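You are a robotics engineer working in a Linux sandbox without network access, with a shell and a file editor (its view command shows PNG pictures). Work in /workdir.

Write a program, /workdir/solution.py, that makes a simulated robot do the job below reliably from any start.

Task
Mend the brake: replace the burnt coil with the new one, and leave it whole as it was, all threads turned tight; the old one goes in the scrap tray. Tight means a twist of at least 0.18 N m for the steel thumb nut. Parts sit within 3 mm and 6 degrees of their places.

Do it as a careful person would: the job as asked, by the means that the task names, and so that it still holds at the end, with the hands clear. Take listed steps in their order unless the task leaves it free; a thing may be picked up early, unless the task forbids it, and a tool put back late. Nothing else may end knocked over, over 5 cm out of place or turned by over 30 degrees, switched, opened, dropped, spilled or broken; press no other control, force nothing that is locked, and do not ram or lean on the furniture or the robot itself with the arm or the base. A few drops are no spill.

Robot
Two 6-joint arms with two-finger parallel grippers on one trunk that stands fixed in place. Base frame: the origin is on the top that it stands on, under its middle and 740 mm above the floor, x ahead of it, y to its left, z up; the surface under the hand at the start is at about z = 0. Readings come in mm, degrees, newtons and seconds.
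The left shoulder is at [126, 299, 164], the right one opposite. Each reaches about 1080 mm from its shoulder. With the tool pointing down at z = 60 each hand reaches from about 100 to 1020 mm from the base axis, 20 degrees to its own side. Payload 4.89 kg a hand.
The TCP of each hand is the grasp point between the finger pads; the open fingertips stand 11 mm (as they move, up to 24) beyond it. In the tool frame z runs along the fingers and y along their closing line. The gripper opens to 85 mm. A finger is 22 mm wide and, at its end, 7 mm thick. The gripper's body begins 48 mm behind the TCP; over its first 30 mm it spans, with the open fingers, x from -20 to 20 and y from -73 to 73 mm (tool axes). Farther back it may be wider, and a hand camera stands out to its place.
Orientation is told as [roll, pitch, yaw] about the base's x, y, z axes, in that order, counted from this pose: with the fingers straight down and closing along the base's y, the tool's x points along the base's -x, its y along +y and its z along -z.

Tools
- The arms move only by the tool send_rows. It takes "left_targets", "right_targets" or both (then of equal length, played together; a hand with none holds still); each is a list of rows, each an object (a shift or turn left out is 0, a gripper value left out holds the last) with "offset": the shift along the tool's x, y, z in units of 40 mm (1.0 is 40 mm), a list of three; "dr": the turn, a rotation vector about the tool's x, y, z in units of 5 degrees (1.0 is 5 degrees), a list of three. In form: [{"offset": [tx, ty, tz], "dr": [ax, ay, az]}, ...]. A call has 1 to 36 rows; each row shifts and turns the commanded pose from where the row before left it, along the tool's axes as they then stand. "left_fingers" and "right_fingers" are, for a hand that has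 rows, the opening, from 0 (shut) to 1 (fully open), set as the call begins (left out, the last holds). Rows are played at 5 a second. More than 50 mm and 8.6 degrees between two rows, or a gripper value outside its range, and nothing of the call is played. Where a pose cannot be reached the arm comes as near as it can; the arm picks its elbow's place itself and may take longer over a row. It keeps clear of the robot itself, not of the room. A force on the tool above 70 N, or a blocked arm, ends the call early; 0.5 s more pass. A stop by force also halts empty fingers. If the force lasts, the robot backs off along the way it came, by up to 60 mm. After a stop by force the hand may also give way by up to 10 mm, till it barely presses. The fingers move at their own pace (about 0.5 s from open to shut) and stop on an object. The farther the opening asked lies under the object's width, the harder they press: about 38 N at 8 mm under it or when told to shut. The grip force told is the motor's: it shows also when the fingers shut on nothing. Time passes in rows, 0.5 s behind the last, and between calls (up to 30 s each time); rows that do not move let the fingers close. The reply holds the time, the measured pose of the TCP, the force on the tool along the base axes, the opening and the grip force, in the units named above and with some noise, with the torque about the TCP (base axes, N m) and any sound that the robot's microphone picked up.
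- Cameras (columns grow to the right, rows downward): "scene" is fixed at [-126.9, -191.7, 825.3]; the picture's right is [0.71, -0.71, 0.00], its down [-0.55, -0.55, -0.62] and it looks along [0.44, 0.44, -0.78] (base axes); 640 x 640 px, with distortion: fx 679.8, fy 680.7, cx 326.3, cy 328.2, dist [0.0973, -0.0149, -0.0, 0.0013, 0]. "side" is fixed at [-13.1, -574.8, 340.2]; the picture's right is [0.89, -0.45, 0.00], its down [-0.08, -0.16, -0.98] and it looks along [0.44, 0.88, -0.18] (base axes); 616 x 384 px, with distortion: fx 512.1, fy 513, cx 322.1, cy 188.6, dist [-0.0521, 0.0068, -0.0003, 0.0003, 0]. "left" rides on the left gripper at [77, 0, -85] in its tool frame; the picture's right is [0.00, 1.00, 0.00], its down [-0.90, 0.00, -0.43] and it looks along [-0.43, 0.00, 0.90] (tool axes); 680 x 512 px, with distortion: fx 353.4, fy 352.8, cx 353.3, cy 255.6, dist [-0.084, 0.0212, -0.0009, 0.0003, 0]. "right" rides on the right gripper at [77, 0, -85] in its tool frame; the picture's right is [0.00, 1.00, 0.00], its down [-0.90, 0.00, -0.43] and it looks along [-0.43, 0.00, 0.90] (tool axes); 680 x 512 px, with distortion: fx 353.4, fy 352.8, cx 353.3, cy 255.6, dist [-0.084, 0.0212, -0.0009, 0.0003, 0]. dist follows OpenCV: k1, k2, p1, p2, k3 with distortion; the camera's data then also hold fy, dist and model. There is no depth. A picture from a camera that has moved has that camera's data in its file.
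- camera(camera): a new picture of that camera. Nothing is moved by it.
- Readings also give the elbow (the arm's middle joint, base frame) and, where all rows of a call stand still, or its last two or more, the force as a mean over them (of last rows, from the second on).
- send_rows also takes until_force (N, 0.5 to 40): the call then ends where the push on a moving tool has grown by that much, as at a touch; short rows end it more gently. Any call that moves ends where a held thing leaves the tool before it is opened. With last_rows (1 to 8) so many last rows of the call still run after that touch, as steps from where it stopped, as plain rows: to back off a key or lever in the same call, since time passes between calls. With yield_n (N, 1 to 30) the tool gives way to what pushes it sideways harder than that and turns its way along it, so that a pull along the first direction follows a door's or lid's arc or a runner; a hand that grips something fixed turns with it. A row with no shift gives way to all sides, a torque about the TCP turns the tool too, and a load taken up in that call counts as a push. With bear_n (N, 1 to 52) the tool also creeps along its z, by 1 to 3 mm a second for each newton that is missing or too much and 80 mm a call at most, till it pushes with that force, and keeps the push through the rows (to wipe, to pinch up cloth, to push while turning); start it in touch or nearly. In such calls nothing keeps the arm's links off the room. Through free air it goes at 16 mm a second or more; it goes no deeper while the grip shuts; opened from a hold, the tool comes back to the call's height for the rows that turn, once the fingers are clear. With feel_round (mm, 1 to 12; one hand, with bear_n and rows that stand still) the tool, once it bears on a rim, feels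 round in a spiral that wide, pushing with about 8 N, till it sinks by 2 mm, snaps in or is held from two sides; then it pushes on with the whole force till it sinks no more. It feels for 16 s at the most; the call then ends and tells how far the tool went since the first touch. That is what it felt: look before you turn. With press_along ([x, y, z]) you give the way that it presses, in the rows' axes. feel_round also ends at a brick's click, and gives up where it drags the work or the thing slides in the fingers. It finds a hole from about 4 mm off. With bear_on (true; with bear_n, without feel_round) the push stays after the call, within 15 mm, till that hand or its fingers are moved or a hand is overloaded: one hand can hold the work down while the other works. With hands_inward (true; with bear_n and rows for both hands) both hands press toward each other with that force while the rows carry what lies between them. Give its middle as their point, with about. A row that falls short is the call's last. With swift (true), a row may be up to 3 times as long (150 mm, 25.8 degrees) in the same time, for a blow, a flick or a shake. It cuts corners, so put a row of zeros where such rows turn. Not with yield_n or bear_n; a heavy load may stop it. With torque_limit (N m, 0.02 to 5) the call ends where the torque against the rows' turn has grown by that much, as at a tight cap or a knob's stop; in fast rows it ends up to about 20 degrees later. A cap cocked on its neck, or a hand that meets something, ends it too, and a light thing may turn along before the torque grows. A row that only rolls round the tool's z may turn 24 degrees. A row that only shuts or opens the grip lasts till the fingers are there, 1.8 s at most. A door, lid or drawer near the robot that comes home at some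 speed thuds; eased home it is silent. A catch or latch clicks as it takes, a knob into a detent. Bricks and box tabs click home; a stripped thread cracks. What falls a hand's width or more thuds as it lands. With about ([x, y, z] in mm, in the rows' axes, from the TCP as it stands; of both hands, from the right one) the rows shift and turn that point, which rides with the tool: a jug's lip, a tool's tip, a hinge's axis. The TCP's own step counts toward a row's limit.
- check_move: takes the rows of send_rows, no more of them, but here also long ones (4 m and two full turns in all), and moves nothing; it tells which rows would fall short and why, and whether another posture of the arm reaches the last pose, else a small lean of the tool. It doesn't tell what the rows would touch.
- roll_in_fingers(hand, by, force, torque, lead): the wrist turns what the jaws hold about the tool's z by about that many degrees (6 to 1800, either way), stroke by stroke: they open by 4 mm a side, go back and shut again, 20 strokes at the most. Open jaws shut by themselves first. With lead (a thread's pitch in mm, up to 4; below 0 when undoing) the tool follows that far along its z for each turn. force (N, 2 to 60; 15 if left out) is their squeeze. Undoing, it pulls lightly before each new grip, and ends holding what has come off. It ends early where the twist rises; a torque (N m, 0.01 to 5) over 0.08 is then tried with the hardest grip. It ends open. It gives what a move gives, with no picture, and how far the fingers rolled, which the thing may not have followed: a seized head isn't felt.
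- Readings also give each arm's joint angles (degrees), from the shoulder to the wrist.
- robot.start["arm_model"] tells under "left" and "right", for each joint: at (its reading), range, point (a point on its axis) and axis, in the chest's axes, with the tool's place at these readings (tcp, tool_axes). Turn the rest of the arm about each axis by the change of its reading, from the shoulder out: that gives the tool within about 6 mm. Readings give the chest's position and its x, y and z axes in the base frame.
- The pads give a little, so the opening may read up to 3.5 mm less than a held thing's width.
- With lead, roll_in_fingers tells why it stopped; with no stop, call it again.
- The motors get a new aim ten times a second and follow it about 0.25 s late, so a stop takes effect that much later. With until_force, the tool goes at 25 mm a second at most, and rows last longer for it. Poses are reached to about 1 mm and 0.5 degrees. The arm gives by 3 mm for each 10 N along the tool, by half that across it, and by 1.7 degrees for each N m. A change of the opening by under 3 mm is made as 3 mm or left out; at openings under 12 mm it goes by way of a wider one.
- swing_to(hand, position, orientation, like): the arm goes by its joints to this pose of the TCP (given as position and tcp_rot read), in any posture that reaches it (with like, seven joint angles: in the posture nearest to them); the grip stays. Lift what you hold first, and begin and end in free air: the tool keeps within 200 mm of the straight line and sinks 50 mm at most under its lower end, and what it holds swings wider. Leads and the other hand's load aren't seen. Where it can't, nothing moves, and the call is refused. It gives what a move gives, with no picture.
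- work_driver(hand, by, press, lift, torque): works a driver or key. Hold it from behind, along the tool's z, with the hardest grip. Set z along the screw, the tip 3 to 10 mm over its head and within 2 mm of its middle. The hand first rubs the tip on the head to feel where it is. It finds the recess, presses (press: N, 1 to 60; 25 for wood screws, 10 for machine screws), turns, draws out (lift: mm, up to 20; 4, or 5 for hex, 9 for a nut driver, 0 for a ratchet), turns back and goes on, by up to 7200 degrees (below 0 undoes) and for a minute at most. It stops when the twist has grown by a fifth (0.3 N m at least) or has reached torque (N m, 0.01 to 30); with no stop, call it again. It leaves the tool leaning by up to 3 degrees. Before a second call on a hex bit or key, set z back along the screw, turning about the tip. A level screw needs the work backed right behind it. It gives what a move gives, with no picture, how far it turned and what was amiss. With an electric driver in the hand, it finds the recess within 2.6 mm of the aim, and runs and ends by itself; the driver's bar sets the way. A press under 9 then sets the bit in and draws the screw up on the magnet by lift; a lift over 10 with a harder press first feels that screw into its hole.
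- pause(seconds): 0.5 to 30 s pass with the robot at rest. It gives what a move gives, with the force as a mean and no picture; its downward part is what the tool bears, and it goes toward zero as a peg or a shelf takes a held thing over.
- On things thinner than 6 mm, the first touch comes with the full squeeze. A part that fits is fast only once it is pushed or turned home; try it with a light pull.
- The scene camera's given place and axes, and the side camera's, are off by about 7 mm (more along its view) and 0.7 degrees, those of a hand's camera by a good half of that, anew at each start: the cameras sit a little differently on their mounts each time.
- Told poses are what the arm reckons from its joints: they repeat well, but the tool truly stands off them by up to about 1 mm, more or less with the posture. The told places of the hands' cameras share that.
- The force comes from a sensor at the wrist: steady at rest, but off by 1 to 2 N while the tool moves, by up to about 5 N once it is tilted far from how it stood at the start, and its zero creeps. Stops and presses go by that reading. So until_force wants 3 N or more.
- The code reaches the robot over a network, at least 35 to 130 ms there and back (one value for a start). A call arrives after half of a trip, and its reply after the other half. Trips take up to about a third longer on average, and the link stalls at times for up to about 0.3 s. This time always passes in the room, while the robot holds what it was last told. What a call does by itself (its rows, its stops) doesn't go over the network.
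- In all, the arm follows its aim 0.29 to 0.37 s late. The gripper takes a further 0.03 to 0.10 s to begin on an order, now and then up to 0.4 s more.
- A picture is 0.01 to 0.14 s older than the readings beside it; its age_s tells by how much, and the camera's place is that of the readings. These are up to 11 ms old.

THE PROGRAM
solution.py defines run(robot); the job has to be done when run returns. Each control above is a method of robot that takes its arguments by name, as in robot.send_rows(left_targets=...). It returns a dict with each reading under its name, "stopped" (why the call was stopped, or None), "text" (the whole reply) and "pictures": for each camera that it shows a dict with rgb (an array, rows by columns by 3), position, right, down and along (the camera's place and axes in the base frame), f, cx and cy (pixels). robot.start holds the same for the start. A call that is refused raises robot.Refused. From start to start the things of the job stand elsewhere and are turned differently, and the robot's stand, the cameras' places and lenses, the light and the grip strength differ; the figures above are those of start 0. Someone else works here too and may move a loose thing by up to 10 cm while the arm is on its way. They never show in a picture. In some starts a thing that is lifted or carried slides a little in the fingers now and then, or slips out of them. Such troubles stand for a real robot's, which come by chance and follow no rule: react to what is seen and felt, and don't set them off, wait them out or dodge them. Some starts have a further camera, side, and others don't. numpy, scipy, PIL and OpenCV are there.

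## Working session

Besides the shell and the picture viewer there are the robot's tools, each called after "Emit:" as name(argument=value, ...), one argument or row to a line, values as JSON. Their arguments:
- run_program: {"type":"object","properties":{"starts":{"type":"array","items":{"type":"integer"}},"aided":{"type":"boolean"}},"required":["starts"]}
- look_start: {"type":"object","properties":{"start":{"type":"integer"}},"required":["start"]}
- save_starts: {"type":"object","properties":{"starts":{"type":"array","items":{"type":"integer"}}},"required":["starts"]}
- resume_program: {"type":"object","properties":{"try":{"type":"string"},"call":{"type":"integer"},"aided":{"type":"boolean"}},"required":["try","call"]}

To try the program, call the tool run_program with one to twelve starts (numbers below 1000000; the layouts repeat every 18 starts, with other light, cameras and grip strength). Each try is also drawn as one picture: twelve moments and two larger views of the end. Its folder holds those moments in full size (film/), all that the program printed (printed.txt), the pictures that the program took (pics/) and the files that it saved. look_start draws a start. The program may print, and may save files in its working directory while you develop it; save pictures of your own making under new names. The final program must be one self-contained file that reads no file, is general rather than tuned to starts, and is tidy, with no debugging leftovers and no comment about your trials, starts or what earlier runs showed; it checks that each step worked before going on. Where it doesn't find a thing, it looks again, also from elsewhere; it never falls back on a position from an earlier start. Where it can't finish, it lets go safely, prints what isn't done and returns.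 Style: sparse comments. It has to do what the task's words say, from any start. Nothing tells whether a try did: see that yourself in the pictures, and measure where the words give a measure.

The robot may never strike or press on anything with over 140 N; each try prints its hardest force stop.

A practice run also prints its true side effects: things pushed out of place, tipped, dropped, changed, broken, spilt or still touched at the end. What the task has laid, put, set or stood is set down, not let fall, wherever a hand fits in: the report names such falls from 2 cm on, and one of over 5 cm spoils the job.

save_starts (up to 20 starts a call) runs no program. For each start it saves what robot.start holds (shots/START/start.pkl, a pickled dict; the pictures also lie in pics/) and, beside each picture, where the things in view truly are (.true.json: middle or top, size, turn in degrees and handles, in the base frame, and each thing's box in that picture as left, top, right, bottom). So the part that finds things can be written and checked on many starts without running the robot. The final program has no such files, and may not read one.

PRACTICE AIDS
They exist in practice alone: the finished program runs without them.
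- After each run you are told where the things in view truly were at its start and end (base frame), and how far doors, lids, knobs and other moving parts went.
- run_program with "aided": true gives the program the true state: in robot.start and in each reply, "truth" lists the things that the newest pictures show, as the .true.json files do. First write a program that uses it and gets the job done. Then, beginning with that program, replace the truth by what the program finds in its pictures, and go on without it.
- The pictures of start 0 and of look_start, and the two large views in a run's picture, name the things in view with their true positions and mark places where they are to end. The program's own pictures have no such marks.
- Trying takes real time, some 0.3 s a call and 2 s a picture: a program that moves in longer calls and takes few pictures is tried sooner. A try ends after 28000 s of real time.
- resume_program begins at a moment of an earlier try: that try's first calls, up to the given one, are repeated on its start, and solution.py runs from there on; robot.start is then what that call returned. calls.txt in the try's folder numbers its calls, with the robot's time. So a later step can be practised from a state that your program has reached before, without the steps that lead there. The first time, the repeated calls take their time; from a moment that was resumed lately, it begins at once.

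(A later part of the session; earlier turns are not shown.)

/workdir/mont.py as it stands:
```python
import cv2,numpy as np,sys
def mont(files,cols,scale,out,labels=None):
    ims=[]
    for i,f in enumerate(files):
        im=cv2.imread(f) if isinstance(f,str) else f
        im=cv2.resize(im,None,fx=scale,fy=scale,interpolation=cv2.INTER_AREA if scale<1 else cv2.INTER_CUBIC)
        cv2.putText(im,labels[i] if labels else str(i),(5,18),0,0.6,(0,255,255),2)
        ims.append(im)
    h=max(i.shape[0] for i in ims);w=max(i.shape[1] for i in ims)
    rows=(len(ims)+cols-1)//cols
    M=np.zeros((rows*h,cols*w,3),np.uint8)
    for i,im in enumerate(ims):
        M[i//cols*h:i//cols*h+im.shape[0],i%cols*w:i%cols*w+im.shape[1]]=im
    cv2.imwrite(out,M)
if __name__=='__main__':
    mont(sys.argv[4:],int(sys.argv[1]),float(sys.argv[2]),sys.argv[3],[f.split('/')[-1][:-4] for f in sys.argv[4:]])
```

View /workdir/v/a.png

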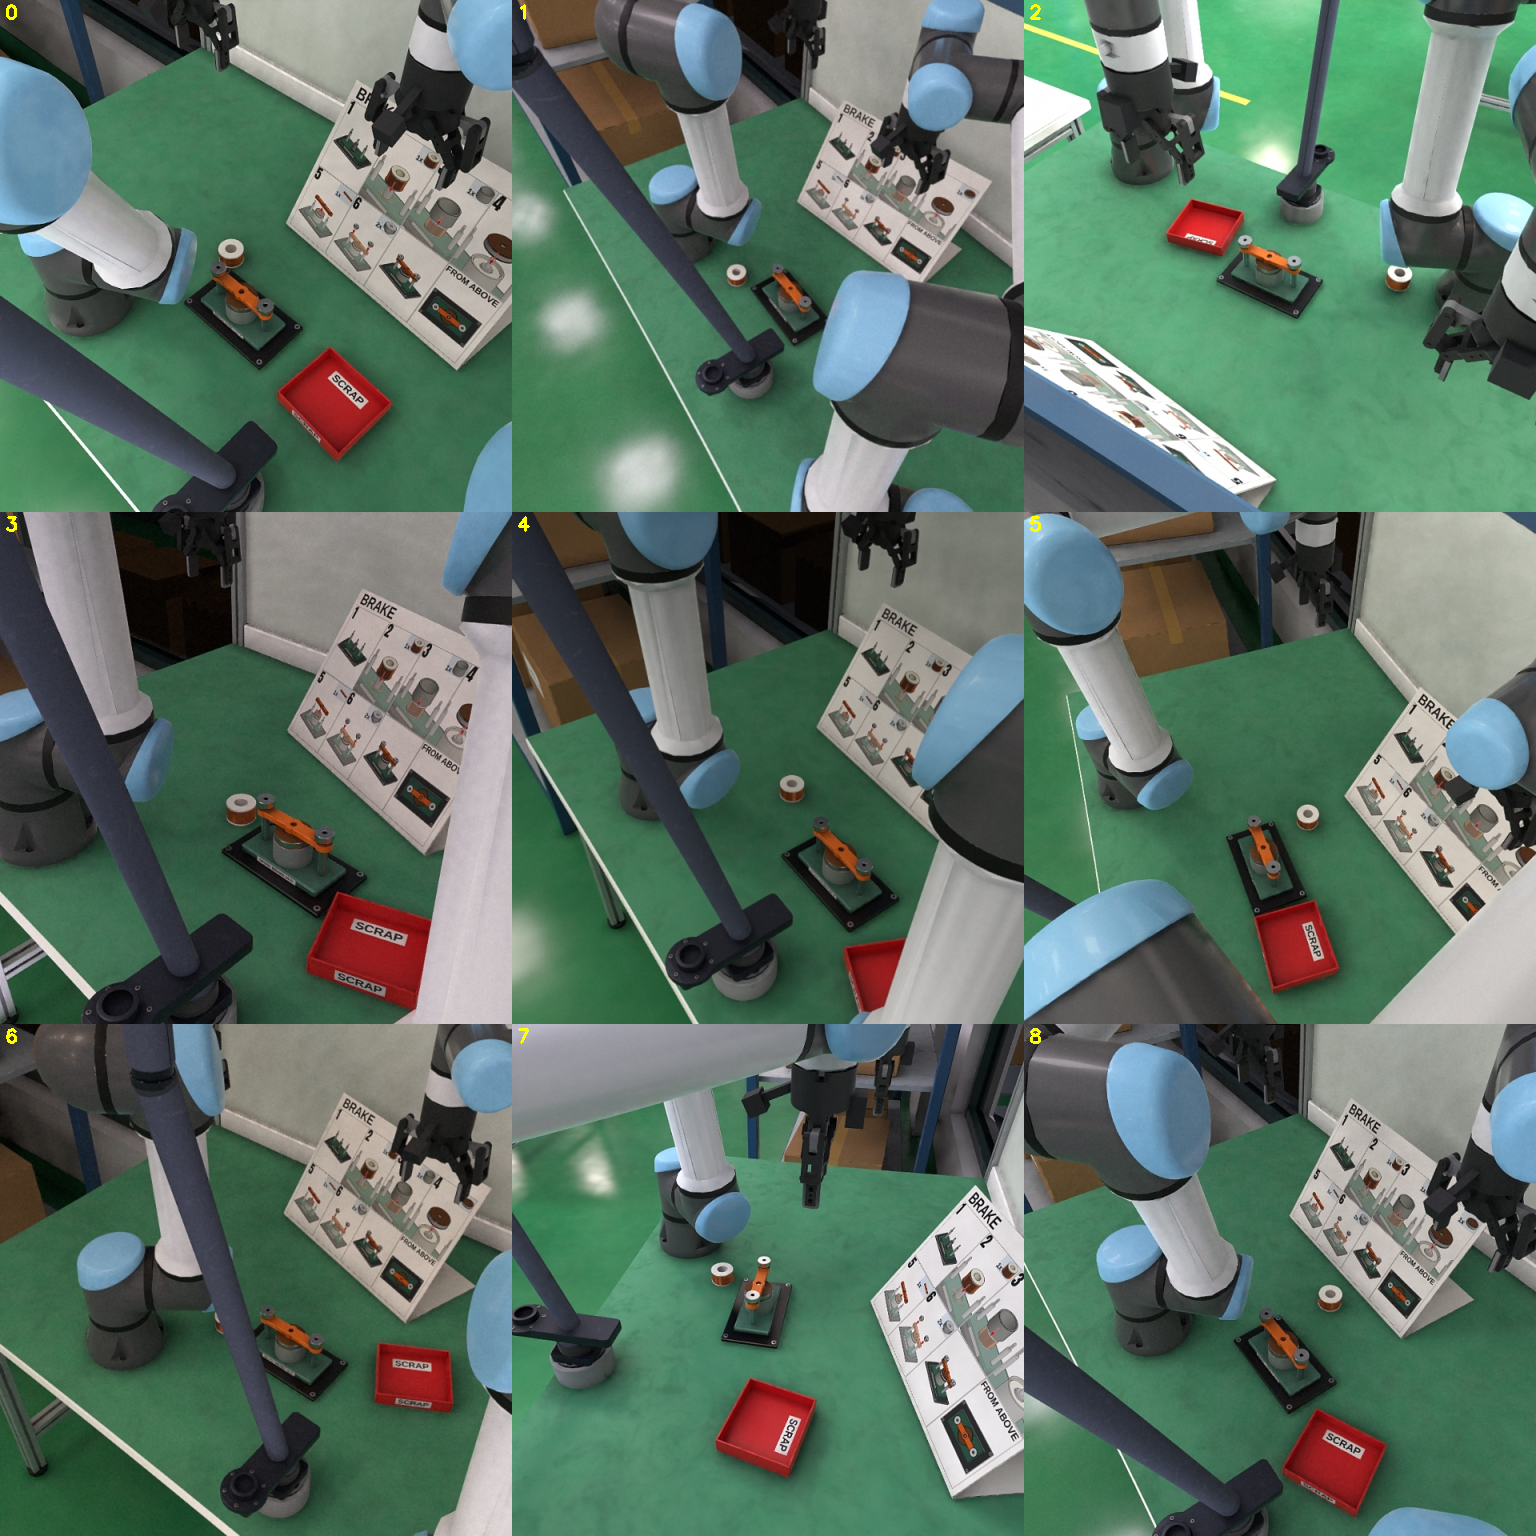

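View /workdir/v/b.png

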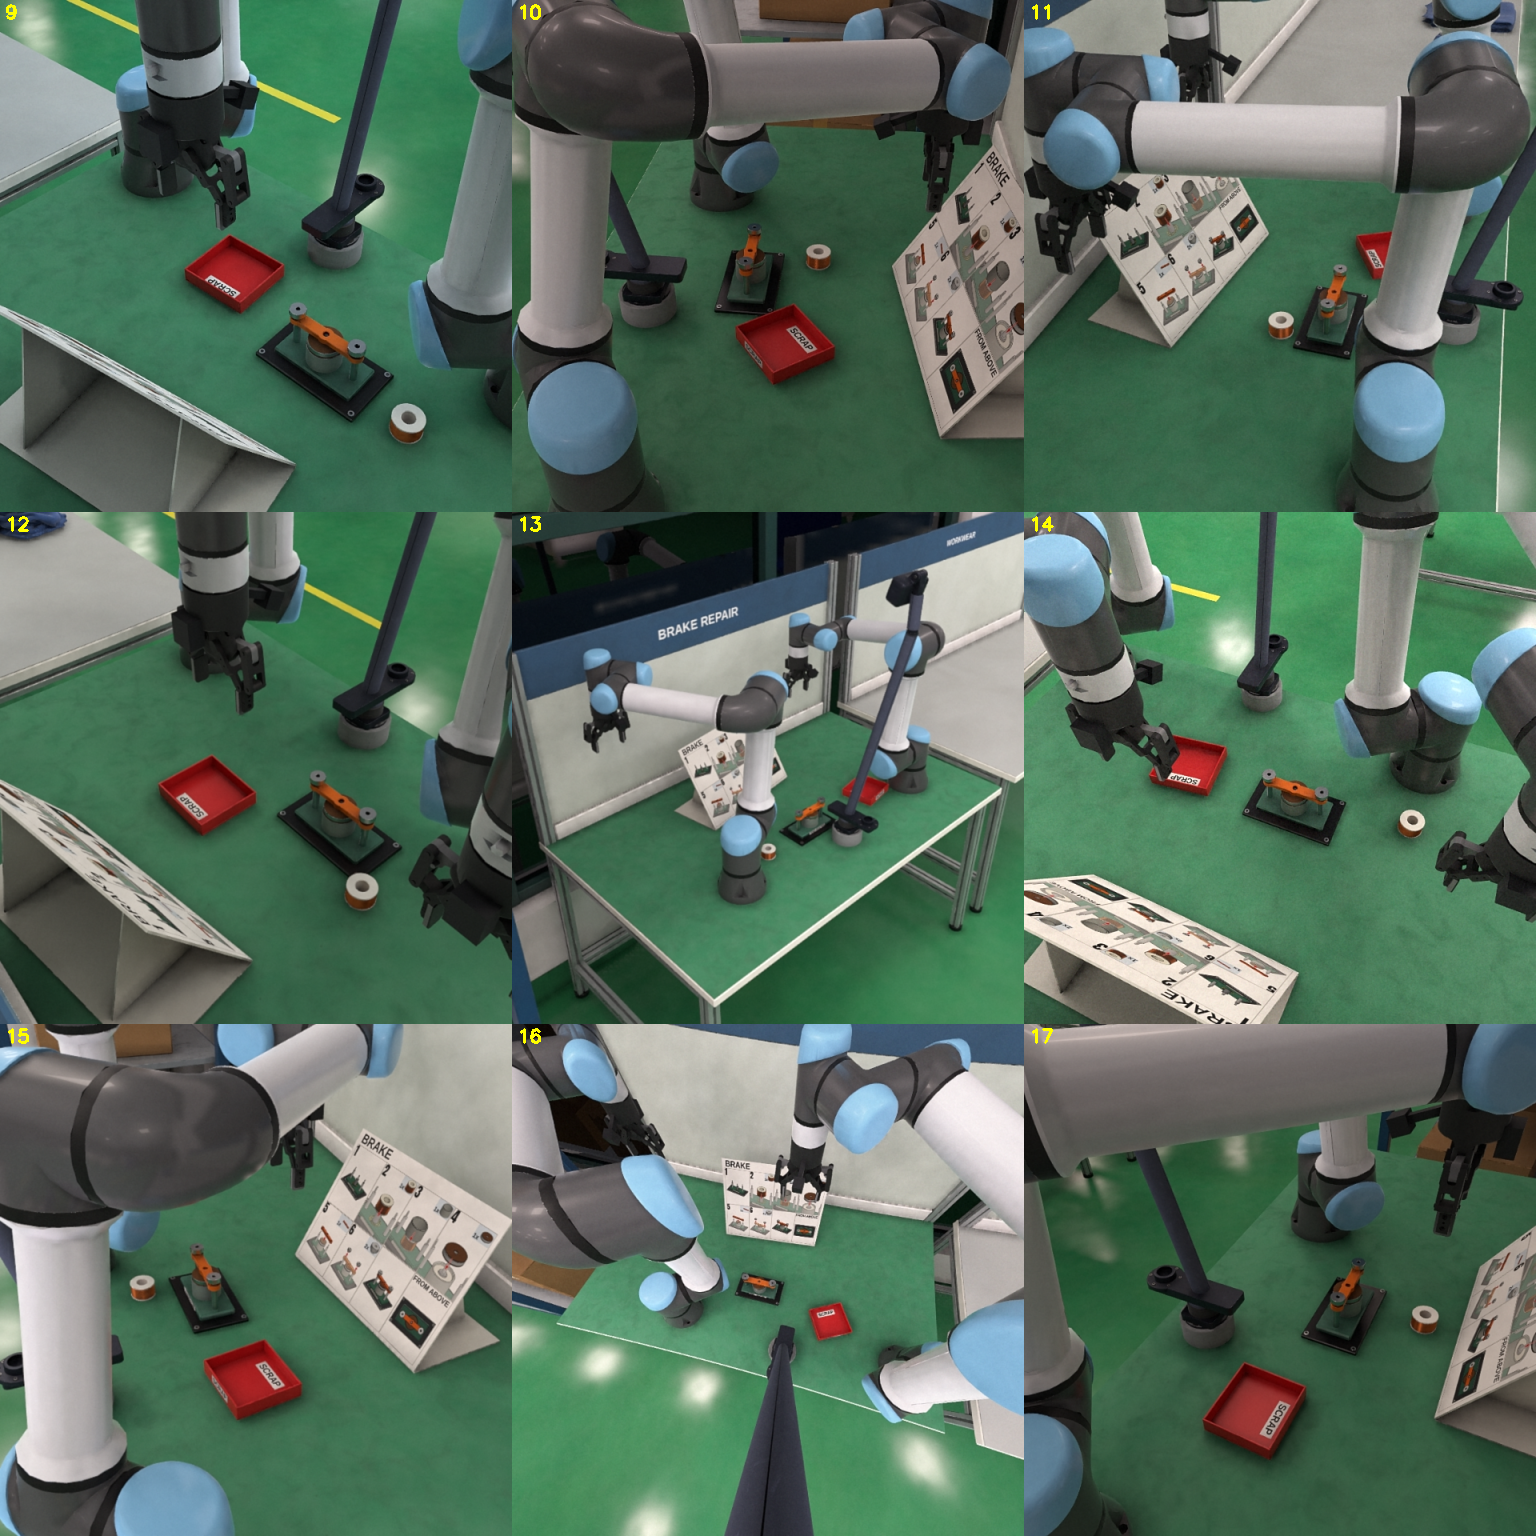

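```bash
cd /workdir
cat > lib0.py <<'E'
import numpy as np, cv2, pickle, time
from scipy.spatial.transform import Rotation as Rot
R0=np.diag([-1.,1,-1])
def rmat(rpy): return Rot.from_euler('xyz',rpy,degrees=True).as_matrix()@R0
class X:
    def __init__(s,robot):
        s.r=robot; s.last=robot.start; s.n=0
    def pose(s,h='right'):
        return np.array(s.last[h+'_position'],float), rmat(s.last[h+'_tcp_rot'])
    def rows(s,p,R,p1,R1,step=40,astep=8):
        rv=Rot.from_matrix(R.T@R1).as_rotvec()
        n=max(1,int(np.ceil(max(np.linalg.norm(p1-p)/step,np.degrees(np.linalg.norm(rv))/astep))))
        out=[];Rk=R
        for k in range(n):
            out.append({'offset':list(Rk.T@(p1-p)/n/40),'dr':list(np.degrees(rv)/n/5)})
            Rk=Rk@Rot.from_rotvec(rv/n).as_matrix()
        return out
    def brief(s,h='right'):
        d=s.last
        print('  ',d['clock'],h,d[h+'_position'],d[h+'_tcp_rot'],'F',d[h+'_contact_force'],'T',d[h+'_torque'],'w',d[h+'_grip_width'],d[h+'_grip_force'],d[h+'_joint angles'],d['stopped'],list(d.get('pictures',{})))
    def go(s,p1,rpy,h='right',step=40,fingers=None,**kw):
        p,R=s.pose(h)
        rows=s.rows(p,R,np.array(p1,float),rmat(rpy),step)
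        for i in range(0,len(rows),36):
            a={h+'_targets':rows[i:i+36]}
            if fingers is not None: a[h+'_fingers']=fingers
            s.last=s.r.send_rows(**a,**kw)
            if s.last['stopped']: break
        s.brief(h)
        return s.last
    def grip(s,w,h='right'):
        s.last=s.r.send_rows(**{h+'_targets':[{}],h+'_fingers':w/85}); s.brief(h); return s.last
    def snap(s,name,cam='right'):
        d=s.r.camera(camera=cam)
        p=d['pictures'][cam]
        cv2.imwrite(name+'.png',p['rgb'][:,:,::-1])
        pickle.dump(d,open(name+'.pkl','wb'))
        return d
E
cat lib0.py > solution.py; cat >> solution.py <<'E'
def run(robot):
    x=X(robot)
    print([m for m in dir(robot) if not m.startswith('_')])
    t=time.time()
    d=x.go([400,600,350],[0,0,0],'left'); print(d['text'], d.keys(), time.time()-t)
    try:
        d=robot.swing_to(hand='left',position=[-100,780,350],orientation=[0,0,120]); x.last=d; print(d['text'])
    except robot.Refused as e: print('refused',e)
    d=x.snap('s0','scene'); print(d['text'],d.keys())
    x.go([300,74,300],[0,0,0]); x.go([330,74,250],[0,-30,0]); x.snap('leaf')
    x.go([225,200,250],[0,0,0]); x.snap('a0')
    x.go([225,200,150],[0,0,0]); x.snap('a1')
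    x.go([225,200,150],[0,0,90]); x.snap('a2')
    x.go([225,200,150],[0,0,0]);x.go([225,200,150],[0,0,-90]); x.snap('a3')
    x.go([225,200,250],[0,0,0]);
    x.go([205,200,300],[0,25,0]); x.snap('a4')
    x.snap('s1','scene')
    p,R=x.pose()
    print(robot.check_move(right_targets=x.rows(p,R,np.array([94,276,15.]),rmat([0,0,90])))['text'])
E
```

```text
(no output)
```

Emit:
run_program(
  starts=[0],
  aided=true,
)

```text
start 0: the program ran to its end; ended at 26 s after 20 calls; force stops 0; side effects: none; picture: runs/002_start0/film.png
truly, at the start (base frame, mm): spool brake body middle [225.0, 200.0, 43.0], turned -90.0 degrees; new coil middle [303.0, 309.0, 15.0], turned -17.0 degrees; steel coil shell middle [225.0, 200.0, 37.0], turned -90.0 degrees; lined brake disc middle [225.0, 200.0, 60.0], turned -90.0 degrees; orange brake bridge middle [225.0, 200.0, 73.0], turned -90.0 degrees; steel thumb nut middle [225.0, 255.0, 86.0], turned -90.0 degrees; steel thumb nut middle [225.0, 145.0, 86.0], turned -90.0 degrees; scrap tray top [209.0, -18.0, 4.0], turned -94.0 degrees; leaflet middle [513.0, 74.0, 133.0], turned -96.0 degrees; scrap tray middle [209.0, -18.0, 14.0], turned -94.0 degrees
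truly, at the end (base frame, mm): spool brake body middle [225.0, 200.0, 43.0], turned -90.0 degrees; new coil middle [303.0, 309.0, 15.0], turned -17.0 degrees; steel coil shell middle [225.0, 200.0, 37.0], turned -90.0 degrees; lined brake disc middle [225.0, 200.0, 60.0], turned -90.0 degrees; orange brake bridge middle [225.0, 200.0, 73.0], turned -90.0 degrees; steel thumb nut middle [225.0, 255.0, 86.0], turned -90.0 degrees; steel thumb nut middle [225.0, 145.0, 86.0], turned -90.0 degrees; scrap tray top [209.0, -18.0, 4.0], turned -94.0 degrees; scrap tray middle [209.0, -18.0, 14.0], turned -94.0 degrees; leaflet middle [513.0, 74.0, 133.0], turned -96.0 degrees
rip_force', 'left_joint angles', 'left_elbow', 'right_position', 'right_tcp_rot', 'right_contact_force', 'right_torque', 'right_grip_width', 'right_grip_force', 'right_joint angles', 'right_elbow', "left joints allow a turn about the tool's z of", 'chest position', 'chest axes', 'truth', 'pictures']) 1.2021892070770264
clock: 4.3
left_position: [-100.2, 779.8, 350.3]
left_tcp_rot: [-0.1, 0.0, 120.1]
left_contact_force: [0.5, -0.4, 0.6]
left_torque: [0.07, 0.08, 0.02]
left_grip_width: 85.3
left_grip_force: 0.1
left_joint angles: [-134.0, -16.6, 0.0, 103.5, 86.9, 89.9, -13.9]
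left_elbow: [149.1, 337.9, 570.9]
right_position: [385.9, 44.4, 350.9]
right_tcp_rot: [0.1, -0.1, 0.0]
right_contact_force: [-0.4, 0.1, -0.2]
right_torque: [-0.01, -0.05, 0.0]
right_grip_width: 85.3
right_grip_force: 0.0
right_joint angles: [41.3, 8.0, 0.0, 80.9, 88.9, 90.0, 41.3]
right_elbow: [100.0, -376.2, 585.0]
chest position: [-0.0, -0.1, 163.9]
chest axes: [[1.0, 0.0002, 0.0], [-0.0002, 1.0, 0.0], [0.0, 0.0, 1.0]]
taken dict_keys(['stopped', 'text', 'taken', 'truth', 'pictures'])
   5.8 right [299.7, 73.3, 300.0] [0.0, -0.2, -0.1] F [0.3, -0.8, 0.3] T [0.14, 0.06, 0.01] w 85.3 0.0 [50.0, 5.7, 0.0, 90.9, 96.7, 90.1, 50.1] None []
   7.4 right [329.7, 74.9, 250.0] [0.1, -29.5, -0.2] F [0.1, 0.3, 0.3] T [-0.13, 0.03, -0.03] w 85.3 0.1 [58.1, 5.9, 0.0, 107.4, 129.9, 114.7, 54.6] None []
   9.3 right [224.7, 199.9, 249.4] [-0.5, -0.4, 0.0] F [0.0, -0.1, -0.7] T [0.01, 0.0, 0.0] w 85.3 0.1 [63.3, 19.7, 0.0, 80.9, 100.4, 90.6, 63.3] None []
   10.9 right [224.9, 200.0, 150.2] [0.5, 0.2, 0.0] F [-0.3, 0.3, -0.8] T [-0.04, -0.05, 0.02] w 85.3 0.1 [62.9, 23.4, 0.0, 91.1, 114.9, 89.6, 62.9] None []
   14.2 right [225.0, 200.3, 150.0] [-0.3, 0.1, 90.2] F [-0.7, 0.3, -0.3] T [-0.05, -0.1, 0.01] w 85.3 0.1 [63.2, 23.7, 0.0, 90.6, 114.3, 90.3, -27.0] None []
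   17.5 right [224.8, 200.5, 150.2] [0.0, 0.1, -0.1] F [-0.2, 0.1, -0.2] T [-0.02, -0.03, 0.0] w 85.3 0.0 [63.0, 23.7, 0.0, 90.6, 114.2, 90.0, 63.1] None []
   20.6 right [225.0, 200.8, 150.0] [-0.1, 0.1, -90.0] F [-0.8, -0.2, -0.5] T [0.04, -0.1, 0.02] w 85.3 0.1 [63.0, 23.7, 0.0, 90.6, 114.3, 89.9, 153.0] None []
   23.9 right [224.8, 199.4, 249.6] [0.0, 0.0, 0.1] F [0.2, 0.2, -0.8] T [-0.03, 0.02, 0.02] w 85.3 0.1 [63.0, 19.5, 0.0, 81.2, 100.7, 90.0, 62.9] None []
   25.4 right [205.4, 200.2, 300.2] [-0.1, 24.7, 0.1] F [0.1, -0.2, -1.4] T [0.09, 0.1, 0.0] w 85.3 0.0 [56.8, 22.9, 0.0, 68.7, 77.3, 69.6, 54.1] None []
every row is in reach
```

```bash
cd /workdir; ls -R runs/002_start0 | head -60; head -30 runs/002_start0/printed.txt; cat runs/002_start0/calls.txt | cut -c1-200; cd runs/002_start0; python3 ../../mont.py 2 1 ../../v/a.png leaf.png a1.png a2.png a4.png
```

```text
runs/002_start0:
a0.pkl
a0.png
a1.pkl
a1.png
a2.pkl
a2.png
a3.pkl
a3.png
a4.pkl
a4.png
calls.txt
film
film.png
leaf.pkl
leaf.png
pics
printed.txt
s0.pkl
s0.png
s1.pkl
s1.png
solution.py

runs/002_start0/film:
00_0s.png
01_4s.png
02_4s.png
03_11s.png
04_11s.png
05_17s.png
06_17s.png
07_24s.png
08_24s.png
09_26s.png
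10_26s.png
11_26s.png

runs/002_start0/pics:
000_left.json
000_left.png
000_right.json
000_right.png
000_scene.json
000_scene.png
000_side.json
000_side.png
003_scene.json
003_scene.png
006_right.json
006_right.png
008_right.json
008_right.png
011_right.json
011_right.png
013_right.json
013_right.png
017_right.json
017_right.png
021_right.json
['Refused', 'start']
   1.6 left [399.7, 600.4, 349.3] [-0.3, 0.0, -0.1] F [0.4, -0.1, 0.2] T [0.03, 0.04, 0.07] w 85.3 0.0 [-48.5, -17.9, 0.0, 104.5, 86.4, 89.8, -48.6] None []
clock: 1.6
left_position: [399.7, 600.4, 349.3]
left_tcp_rot: [-0.3, 0.0, -0.1]
left_contact_force: [0.4, -0.1, 0.2]
left_torque: [0.03, 0.04, 0.07]
left_grip_width: 85.3
left_grip_force: 0.0
left_joint angles: [-48.5, -17.9, 0.0, 104.5, 86.4, 89.8, -48.6]
left_elbow: [-21.0, 317.9, 568.9]
right_position: [386.0, 44.3, 350.9]
right_tcp_rot: [0.1, -0.1, -0.1]
right_contact_force: [0.0, -0.1, 0.0]
right_torque: [0.02, 0.0, 0.0]
right_grip_width: 85.3
right_grip_force: 0.0
right_joint angles: [41.3, 8.0, 0.0, 80.9, 88.9, 90.0, 41.3]
right_elbow: [100.0, -376.2, 585.0]
left joints allow a turn about the tool's z of: [120.0, -220.0]
chest position: [-0.0, -0.1, 163.9]
chest axes: [[1.0, 0.0, 0.0], [0.0, 1.0, 0.0], [0.0, 0.0, 1.0]] dict_keys(['stopped', 'text', 'clock', 'left_position', 'left_tcp_rot', 'left_contact_force', 'left_torque', 'left_grip_width', 'left_grip_force', 'left_joint angles', 'left_elbow', 'right_position', 'right_tcp_rot', 'right_contact_force', 'right_torque', 'right_grip_width', 'right_grip_force', 'right_joint angles', 'right_elbow', "left joints allow a turn about the tool's z of", 'chest position', 'chest axes', 'truth', 'pictures']) 1.2021892070770264
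clock: 4.3
left_position: [-100.2, 779.8, 350.3]
left_tcp_rot: [-0.1, 0.0, 120.1]
left_contact_force: [0.5, -0.4, 0.6]
left_torque: [0.07, 0.08, 0.02]
left_grip_width: 85.3
left_grip_force: 0.1
left_joint angles: [-134.0, -16.6, 0.0, 103.5, 86.9, 89.9, -13.9]
1 1.6 s send_rows
2 4.3 s swing_to
3 4.4 s camera
4 5.8 s send_rows
5 7.4 s send_rows
6 7.5 s camera
7 9.3 s send_rows
8 9.4 s camera
9 10.9 s send_rows
10 11.0 s camera
11 14.2 s send_rows
12 14.3 s camera
13 17.5 s send_rows
14 20.6 s send_rows
15 20.7 s camera
16 23.9 s send_rows
17 25.4 s send_rows
18 25.5 s camera
19 25.6 s camera
20 25.8 s check_move
```

View /workdir/v/a.png

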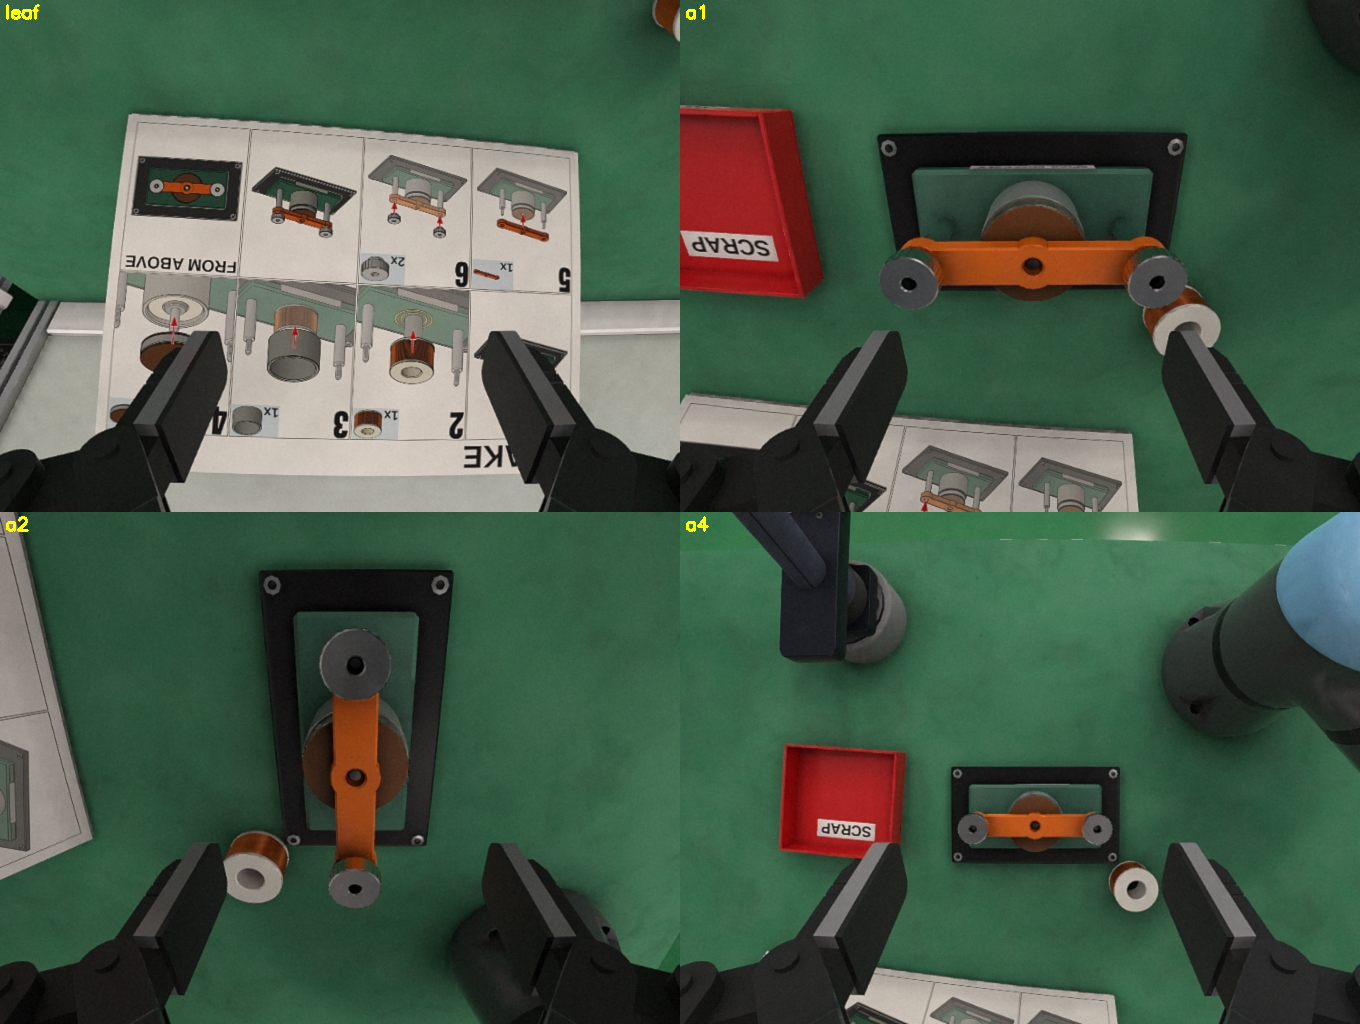

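```bash
cd /workdir; cat >> lib0.py <<'E'
    def truth(s,d=None,names=None):
        d=d or s.last
        t=d.get('truth')
        if t is None: print('no truth'); return
        for q in (t['things'] if isinstance(t,dict) else t):
            if 'centre' in q and (names is None or any(n in q['name'] for n in names)): print('      T',q['name'],q['centre'],q['yaw'],q['tilt'])
def extra(d):
    return [l for l in d['text'].split('\n') if not l.startswith(('left_','right_','chest','clock'))]
E
cat lib0.py > solution.py; cat >> solution.py <<'E'
def run(robot):
    x=X(robot)
    x.last=robot.swing_to(hand='left',position=[-100,780,350],orientation=[0,0,120])
    x.go([225,145,150],[0,0,90]); x.grip(45); x.go([225,145,103.5],[0,0,90]);x.go([225,145,103.5],[0,0,90])
    d=x.snap('n0'); print(d['truth'])
    for i in range(4):
        try:
            x.last=d=robot.roll_in_fingers(hand='right',by=-360,force=30,lead=-1.25); x.brief(); print(extra(d), [k for k in d if not k.startswith(('left_','right_'))])
        except robot.Refused as e: print('refused',e)
        d=x.snap(f'n{i+1}'); x.truth(d,['nut'])
E
```

```text
(no output)
```

Emit:
run_program(
  starts=[0],
  aided=true,
)

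```text
start 0: the program ran to its end; ended at 162 s after 14 calls; force stops 0; side effects: none; picture: runs/003_start0/film.png
truly, at the start (base frame, mm): spool brake body middle [225.0, 200.0, 43.0], turned -90.0 degrees; new coil middle [303.0, 309.0, 15.0], turned -17.0 degrees; steel coil shell middle [225.0, 200.0, 37.0], turned -90.0 degrees; lined brake disc middle [225.0, 200.0, 60.0], turned -90.0 degrees; orange brake bridge middle [225.0, 200.0, 73.0], turned -90.0 degrees; steel thumb nut middle [225.0, 255.0, 86.0], turned -90.0 degrees; steel thumb nut middle [225.0, 145.0, 86.0], turned -90.0 degrees; scrap tray top [209.0, -18.0, 4.0], turned -94.0 degrees; leaflet middle [513.0, 74.0, 133.0], turned -96.0 degrees; scrap tray middle [209.0, -18.0, 14.0], turned -94.0 degrees
truly, at the end (base frame, mm): spool brake body middle [225.0, 200.0, 43.0], turned -90.0 degrees; new coil middle [303.0, 309.0, 15.0], turned -17.0 degrees; steel coil shell middle [225.0, 200.0, 37.0], turned -90.0 degrees; lined brake disc middle [225.0, 200.0, 60.0], turned -90.0 degrees; orange brake bridge middle [225.0, 200.0, 73.0], turned -90.0 degrees; steel thumb nut middle [225.0, 255.0, 86.0], turned -90.0 degrees; steel thumb nut middle [225.0, 145.0, 90.0], turned -92.0 degrees; scrap tray top [209.0, -18.0, 4.0], turned -94.0 degrees; scrap tray middle [209.0, -18.0, 14.0], turned -94.0 degrees; leaflet middle [513.0, 74.0, 133.0], turned -96.0 degrees
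t': 0, 'foot_top_z': [54.0, 66.0]}, {'name': 'orange brake bridge', 'centre': [225.0, 200.0, 73.0], 'size': [134.0, 24.0, 10.0], 'yaw': -90.0, 'tilt': 0, 'foot_top_z': [68.0, 78.0]}, {'name': 'steel thumb nut', 'centre': [225.0, 255.0, 86.0], 'size': [26.0, 26.0, 16.0], 'yaw': -90.0, 'tilt': 0, 'foot_top_z': [78.0, 94.0]}, {'name': 'steel thumb nut', 'centre': [225.0, 145.0, 86.0], 'size': [26.0, 26.0, 16.0], 'yaw': -90.0, 'tilt': 0, 'foot_top_z': [78.0, 94.0]}, {'name': 'scrap tray', 'top': [209.0, -18.0, 4.0], 'size': [122.0, 112.0], 'yaw': -94.0}, {'name': 'scrap tray', 'centre': [209.0, -18.0, 14.0], 'size': [130.0, 120.0, 28.0], 'yaw': -94.0, 'tilt': 0, 'foot_top_z': [0.0, 28.0]}, {'name': 'leaflet', 'centre': [513.0, 74.0, 133.0], 'size': [420.0, 193.0, 265.0], 'yaw': -96.0, 'tilt': 0, 'foot_top_z': [0.0, 265.0]}]
   47.3 right [225.0, 144.7, 104.9] [-0.4, 0.1, 89.6] F [0.2, 0.4, -1.1] T [-0.06, 0.03, 0.01] w 38.9 0.1 [60.7, 20.0, 0.0, 103.5, 123.7, 90.4, -28.9] None []
['fingers rolled: -360.0', 'strokes: 4'] ['stopped', 'text', 'clock', 'chest position', 'chest axes', 'fingers rolled', 'strokes', 'truth', 'pictures']
      T steel thumb nut [225.0, 255.0, 86.0] -90.0 0
      T steel thumb nut [225.0, 145.0, 87.0] -91.0 0
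   86.3 right [224.9, 145.1, 106.3] [-0.7, -0.2, 89.6] F [0.3, -0.2, 0.2] T [0.02, 0.04, 0.0] w 38.9 0.1 [60.8, 19.9, 0.0, 103.6, 124.0, 90.6, -28.7] None []
['fingers rolled: -360.0', 'strokes: 4'] ['stopped', 'text', 'clock', 'chest position', 'chest axes', 'fingers rolled', 'strokes', 'truth', 'pictures']
      T steel thumb nut [225.0, 255.0, 86.0] -90.0 0
      T steel thumb nut [225.0, 145.0, 88.0] -91.0 0
   124.8 right [224.8, 144.0, 107.2] [-0.7, 0.0, 89.5] F [-0.3, -0.5, -0.4] T [0.07, -0.04, 0.0] w 38.9 0.1 [60.8, 19.8, 0.0, 103.5, 123.6, 90.7, -28.7] None []
['fingers rolled: -360.0', 'strokes: 4'] ['stopped', 'text', 'clock', 'chest position', 'chest axes', 'fingers rolled', 'strokes', 'truth', 'pictures']
      T steel thumb nut [225.0, 255.0, 86.0] -90.0 0
      T steel thumb nut [225.0, 145.0, 89.0] -91.0 0
   162.2 right [224.7, 144.9, 108.1] [-1.0, 0.0, 89.2] F [0.4, -0.3, 0.1] T [0.03, 0.07, 0.0] w 38.9 0.1 [61.0, 19.8, 0.0, 103.4, 123.6, 90.9, -28.3] None []
['fingers rolled: -360.0', 'strokes: 4'] ['stopped', 'text', 'clock', 'chest position', 'chest axes', 'fingers rolled', 'strokes', 'truth', 'pictures']
      T steel thumb nut [225.0, 255.0, 86.0] -90.0 0
      T steel thumb nut [225.0, 145.0, 90.0] -92.0 0
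```

```bash
cd /workdir; cat $(ls -d runs/* | tail -1)/printed.txt
```

```text
   6.1 right [225.1, 144.7, 150.8] [0.0, 0.3, 90.0] F [0.7, 0.0, 0.4] T [0.02, 0.09, 0.02] w 85.3 0.0 [60.6, 17.0, 0.0, 99.9, 116.7, 90.1, -29.4] None []
   7.2 right [225.1, 144.9, 150.6] [0.0, 0.2, 90.0] F [0.7, 0.2, 0.2] T [-0.02, 0.09, 0.01] w 45.2 0.1 [60.6, 17.0, 0.0, 99.9, 116.7, 90.1, -29.4] None []
   8.4 right [225.0, 144.9, 103.5] [0.1, -0.3, 90.0] F [-0.1, -0.2, 0.4] T [0.02, -0.01, 0.01] w 45.2 0.0 [60.4, 20.1, 0.0, 103.7, 124.0, 89.8, -29.5] None []
   9.4 right [225.1, 145.0, 103.8] [-0.3, 0.0, 90.0] F [0.0, 0.4, 0.6] T [-0.08, 0.01, 0.0] w 45.2 0.1 [60.6, 20.2, 0.0, 103.5, 123.8, 90.2, -29.3] None []
[{'name': 'spool brake body', 'centre': [225.0, 200.0, 43.0], 'size': [190.0, 110.0, 86.0], 'yaw': -90.0, 'tilt': 0, 'foot_top_z': [0.0, 86.0]}, {'name': 'new coil', 'centre': [303.0, 309.0, 15.0], 'size': [48.0, 48.0, 30.0], 'yaw': -17.0, 'tilt': 0, 'foot_top_z': [0.0, 30.0]}, {'name': 'steel coil shell', 'centre': [225.0, 200.0, 37.0], 'size': [57.0, 57.0, 34.0], 'yaw': -90.0, 'tilt': 0, 'foot_top_z': [20.0, 54.0]}, {'name': 'lined brake disc', 'centre': [225.0, 200.0, 60.0], 'size': [54.0, 54.0, 12.0], 'yaw': -90.0, 'tilt': 0, 'foot_top_z': [54.0, 66.0]}, {'name': 'orange brake bridge', 'centre': [225.0, 200.0, 73.0], 'size': [134.0, 24.0, 10.0], 'yaw': -90.0, 'tilt': 0, 'foot_top_z': [68.0, 78.0]}, {'name': 'steel thumb nut', 'centre': [225.0, 255.0, 86.0], 'size': [26.0, 26.0, 16.0], 'yaw': -90.0, 'tilt': 0, 'foot_top_z': [78.0, 94.0]}, {'name': 'steel thumb nut', 'centre': [225.0, 145.0, 86.0], 'size': [26.0, 26.0, 16.0], 'yaw': -90.0, 'tilt': 0, 'foot_top_z': [78.0, 94.0]}, {'name': 'scrap tray', 'top': [209.0, -18.0, 4.0], 'size': [122.0, 112.0], 'yaw': -94.0}, {'name': 'scrap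 tray', 'centre': [209.0, -18.0, 14.0], 'size': [130.0, 120.0, 28.0], 'yaw': -94.0, 'tilt': 0, 'foot_top_z': [0.0, 28.0]}, {'name': 'leaflet', 'centre': [513.0, 74.0, 133.0], 'size': [420.0, 193.0, 265.0], 'yaw': -96.0, 'tilt': 0, 'foot_top_z': [0.0, 265.0]}]
   47.3 right [225.0, 144.7, 104.9] [-0.4, 0.1, 89.6] F [0.2, 0.4, -1.1] T [-0.06, 0.03, 0.01] w 38.9 0.1 [60.7, 20.0, 0.0, 103.5, 123.7, 90.4, -28.9] None []
['fingers rolled: -360.0', 'strokes: 4'] ['stopped', 'text', 'clock', 'chest position', 'chest axes', 'fingers rolled', 'strokes', 'truth', 'pictures']
      T steel thumb nut [225.0, 255.0, 86.0] -90.0 0
      T steel thumb nut [225.0, 145.0, 87.0] -91.0 0
   86.3 right [224.9, 145.1, 106.3] [-0.7, -0.2, 89.6] F [0.3, -0.2, 0.2] T [0.02, 0.04, 0.0] w 38.9 0.1 [60.8, 19.9, 0.0, 103.6, 124.0, 90.6, -28.7] None []
['fingers rolled: -360.0', 'strokes: 4'] ['stopped', 'text', 'clock', 'chest position', 'chest axes', 'fingers rolled', 'strokes', 'truth', 'pictures']
      T steel thumb nut [225.0, 255.0, 86.0] -90.0 0
      T steel thumb nut [225.0, 145.0, 88.0] -91.0 0
   124.8 right [224.8, 144.0, 107.2] [-0.7, 0.0, 89.5] F [-0.3, -0.5, -0.4] T [0.07, -0.04, 0.0] w 38.9 0.1 [60.8, 19.8, 0.0, 103.5, 123.6, 90.7, -28.7] None []
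['fingers rolled: -360.0', 'strokes: 4'] ['stopped', 'text', 'clock', 'chest position', 'chest axes', 'fingers rolled', 'strokes', 'truth', 'pictures']
      T steel thumb nut [225.0, 255.0, 86.0] -90.0 0
      T steel thumb nut [225.0, 145.0, 89.0] -91.0 0
   162.2 right [224.7, 144.9, 108.1] [-1.0, 0.0, 89.2] F [0.4, -0.3, 0.1] T [0.03, 0.07, 0.0] w 38.9 0.1 [61.0, 19.8, 0.0, 103.4, 123.6, 90.9, -28.3] None []
['fingers rolled: -360.0', 'strokes: 4'] ['stopped', 'text', 'clock', 'chest position', 'chest axes', 'fingers rolled', 'strokes', 'truth', 'pictures']
      T steel thumb nut [225.0, 255.0, 86.0] -90.0 0
      T steel thumb nut [225.0, 145.0, 90.0] -92.0 0
```

```bash
cd /workdir; cat lib0.py > solution.py; cat >> solution.py <<'E'
def run(robot):
    x=X(robot)
    x.last=robot.swing_to(hand='left',position=[-100,780,350],orientation=[0,0,120])
    x.go([225,145,150],[0,0,90])
    for i in range(2):
        x.last=robot.pause(seconds=1); x.brief()
    print('zero rows')
    for i in range(2):
        x.last=robot.send_rows(right_targets=[{}]); x.brief()
    print('corrections')
    for i in range(3): x.go([225,145,150],[0,0,90])
    print('small steps z')
    for i in range(5):
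        x.last=robot.send_rows(right_targets=[{'offset':[0,0,0.5/40]}]); x.brief()
    print('small steps x')
    for i in range(5):
        x.last=robot.send_rows(right_targets=[{'offset':[0.3/40,0,0]}]); x.brief()
    print('big steps')
    for i in range(4):
        x.last=robot.send_rows(right_targets=[{'offset':[0,0,-1 if i%2==0 else 1]},{},{}]); x.brief()
    x.grip(45)
    x.go([225,145,150],[0,0,-100]);
    x.go([225,145,103.5],[0,0,-100]);x.go([225,145,103.5],[0,0,-100]); print(extra(x.last), x.last['text'])
    x.grip(0)
    for i in range(8):
        x.last=robot.send_rows(right_targets=[{'dr':[0,0,-1/5]}]); x.brief()
    x.truth(x.snap('b0'),['nut'])
    x.last=robot.send_rows(right_targets=[{'dr':[0,0,-23/5],'offset':[0,0,-23/360/40]}]*13); x.brief()
    x.truth(x.snap('b1'),['nut'])
E
```

```text
(no output)
```

Emit:
run_program(
  starts=[0],
  aided=true,
)

```text
start 0: the program ran to its end; ended at 48 s after 39 calls; force stops 0; side effects: none; picture: runs/004_start0/film.png
truly, at the start (base frame, mm): spool brake body middle [225.0, 200.0, 43.0], turned -90.0 degrees; new coil middle [303.0, 309.0, 15.0], turned -17.0 degrees; steel coil shell middle [225.0, 200.0, 37.0], turned -90.0 degrees; lined brake disc middle [225.0, 200.0, 60.0], turned -90.0 degrees; orange brake bridge middle [225.0, 200.0, 73.0], turned -90.0 degrees; steel thumb nut middle [225.0, 255.0, 86.0], turned -90.0 degrees; steel thumb nut middle [225.0, 145.0, 86.0], turned -90.0 degrees; scrap tray top [209.0, -18.0, 4.0], turned -94.0 degrees; leaflet middle [513.0, 74.0, 133.0], turned -96.0 degrees; scrap tray middle [209.0, -18.0, 14.0], turned -94.0 degrees
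truly, at the end (base frame, mm): spool brake body middle [225.0, 200.0, 43.0], turned -90.0 degrees; new coil middle [303.0, 309.0, 15.0], turned -17.0 degrees; steel coil shell middle [225.0, 200.0, 37.0], turned -90.0 degrees; lined brake disc middle [225.0, 200.0, 60.0], turned -90.0 degrees; orange brake bridge middle [225.0, 200.0, 73.0], turned -90.0 degrees; steel thumb nut middle [225.0, 255.0, 86.0], turned -90.0 degrees; steel thumb nut middle [225.0, 145.0, 86.0], turned -90.0 degrees; scrap tray top [209.0, -18.0, 4.0], turned -94.0 degrees; scrap tray middle [209.0, -18.0, 14.0], turned -94.0 degrees; leaflet middle [513.0, 74.0, 133.0], turned -96.0 degrees
les: [-134.0, -16.5, 0.0, 103.5, 86.9, 89.8, -14.2]
left_elbow: [149.0, 337.9, 570.9]
right_position: [221.7, 146.0, 147.7]
right_tcp_rot: [0.7, -0.3, -123.4]
right_contact_force: [0.1, -0.6, -0.1]
right_torque: [0.08, 0.0, 0.0]
right_grip_width: 45.2
right_grip_force: 0.0
right_joint angles: [61.2, 17.4, 0.0, 99.9, 116.9, 90.7, -175.4]
right_elbow: [114.9, -305.0, 570.0]
right hand out of reach, approached as far as the arm can: row 1 (row 1: joint 6 at its end (1 is at the shoulder); short by 14.0 mm and 8.0 degrees)
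right joints allow a turn about the tool's z of: [350.0, 0.0]
chest position: [-0.0, -0.1, 163.9]
chest axes: [[1.0, 0.0, 0.0], [0.0, 1.0, 0.0], [0.0, 0.0, 1.0]]
   38.0 right [221.8, 146.0, 147.7] [0.7, -0.2, -123.4] F [0.0, -0.3, 0.1] T [0.05, 0.0, 0.01] w 0.0 30.7 [61.2, 17.4, 0.0, 99.9, 117.0, 90.7, -175.4] None []
   39.1 right [220.5, 147.6, 147.5] [0.7, -0.2, -123.4] F [-0.1, -0.4, 0.0] T [0.05, -0.02, 0.02] w 0.0 30.7 [61.4, 17.5, 0.0, 99.7, 116.9, 90.7, -175.2] None []
   40.1 right [220.6, 147.5, 147.6] [0.7, -0.2, -123.4] F [0.0, -0.4, 0.0] T [0.05, -0.01, 0.01] w 0.0 30.6 [61.4, 17.5, 0.0, 99.7, 116.9, 90.7, -175.2] None []
   41.2 right [218.2, 148.3, 147.4] [1.3, 0.2, -122.9] F [0.0, 0.4, -0.6] T [-0.04, -0.01, 0.01] w 0.0 30.8 [61.9, 17.4, 0.0, 99.9, 117.4, 91.3, -175.2] None []
   42.1 right [218.3, 148.3, 147.5] [1.3, 0.2, -122.9] F [0.3, 0.3, -0.7] T [-0.04, 0.03, 0.01] w 0.0 30.9 [61.9, 17.4, 0.0, 99.9, 117.4, 91.3, -175.2] None []
   43.2 right [217.3, 149.0, 148.4] [1.7, 0.1, -122.5] F [0.5, 0.0, -0.7] T [-0.01, 0.06, 0.0] w 0.0 30.2 [62.1, 17.5, 0.0, 99.6, 117.1, 91.7, -175.4] None []
   44.1 right [217.4, 149.0, 148.4] [1.7, 0.1, -122.6] F [0.5, 0.2, -0.9] T [-0.03, 0.06, 0.01] w 0.0 30.0 [62.1, 17.5, 0.0, 99.6, 117.1, 91.7, -175.3] None []
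   45.3 right [215.6, 149.8, 148.6] [1.7, 0.1, -122.5] F [0.0, 0.2, -0.5] T [-0.04, 0.0, 0.0] w 0.0 30.7 [62.3, 17.6, 0.0, 99.6, 117.1, 91.7, -175.1] None []
   46.2 right [215.6, 149.8, 148.6] [1.7, 0.1, -122.6] F [-0.1, 0.4, -0.5] T [-0.06, -0.01, 0.0] w 0.0 30.8 [62.3, 17.6, 0.0, 99.6, 117.1, 91.7, -175.1] None []
      T steel thumb nut [225.0, 255.0, 86.0] -90.0 0
      T steel thumb nut [225.0, 145.0, 86.0] -90.0 0
   47.4 right [214.7, 150.4, 148.5] [2.2, 0.0, -122.0] F [0.3, 0.6, -0.7] T [-0.09, 0.03, 0.01] w 0.0 30.9 [62.6, 17.7, 0.0, 99.3, 116.8, 92.2, -175.3] None []
      T steel thumb nut [225.0, 255.0, 86.0] -90.0 0
      T steel thumb nut [225.0, 145.0, 86.0] -90.0 0
```

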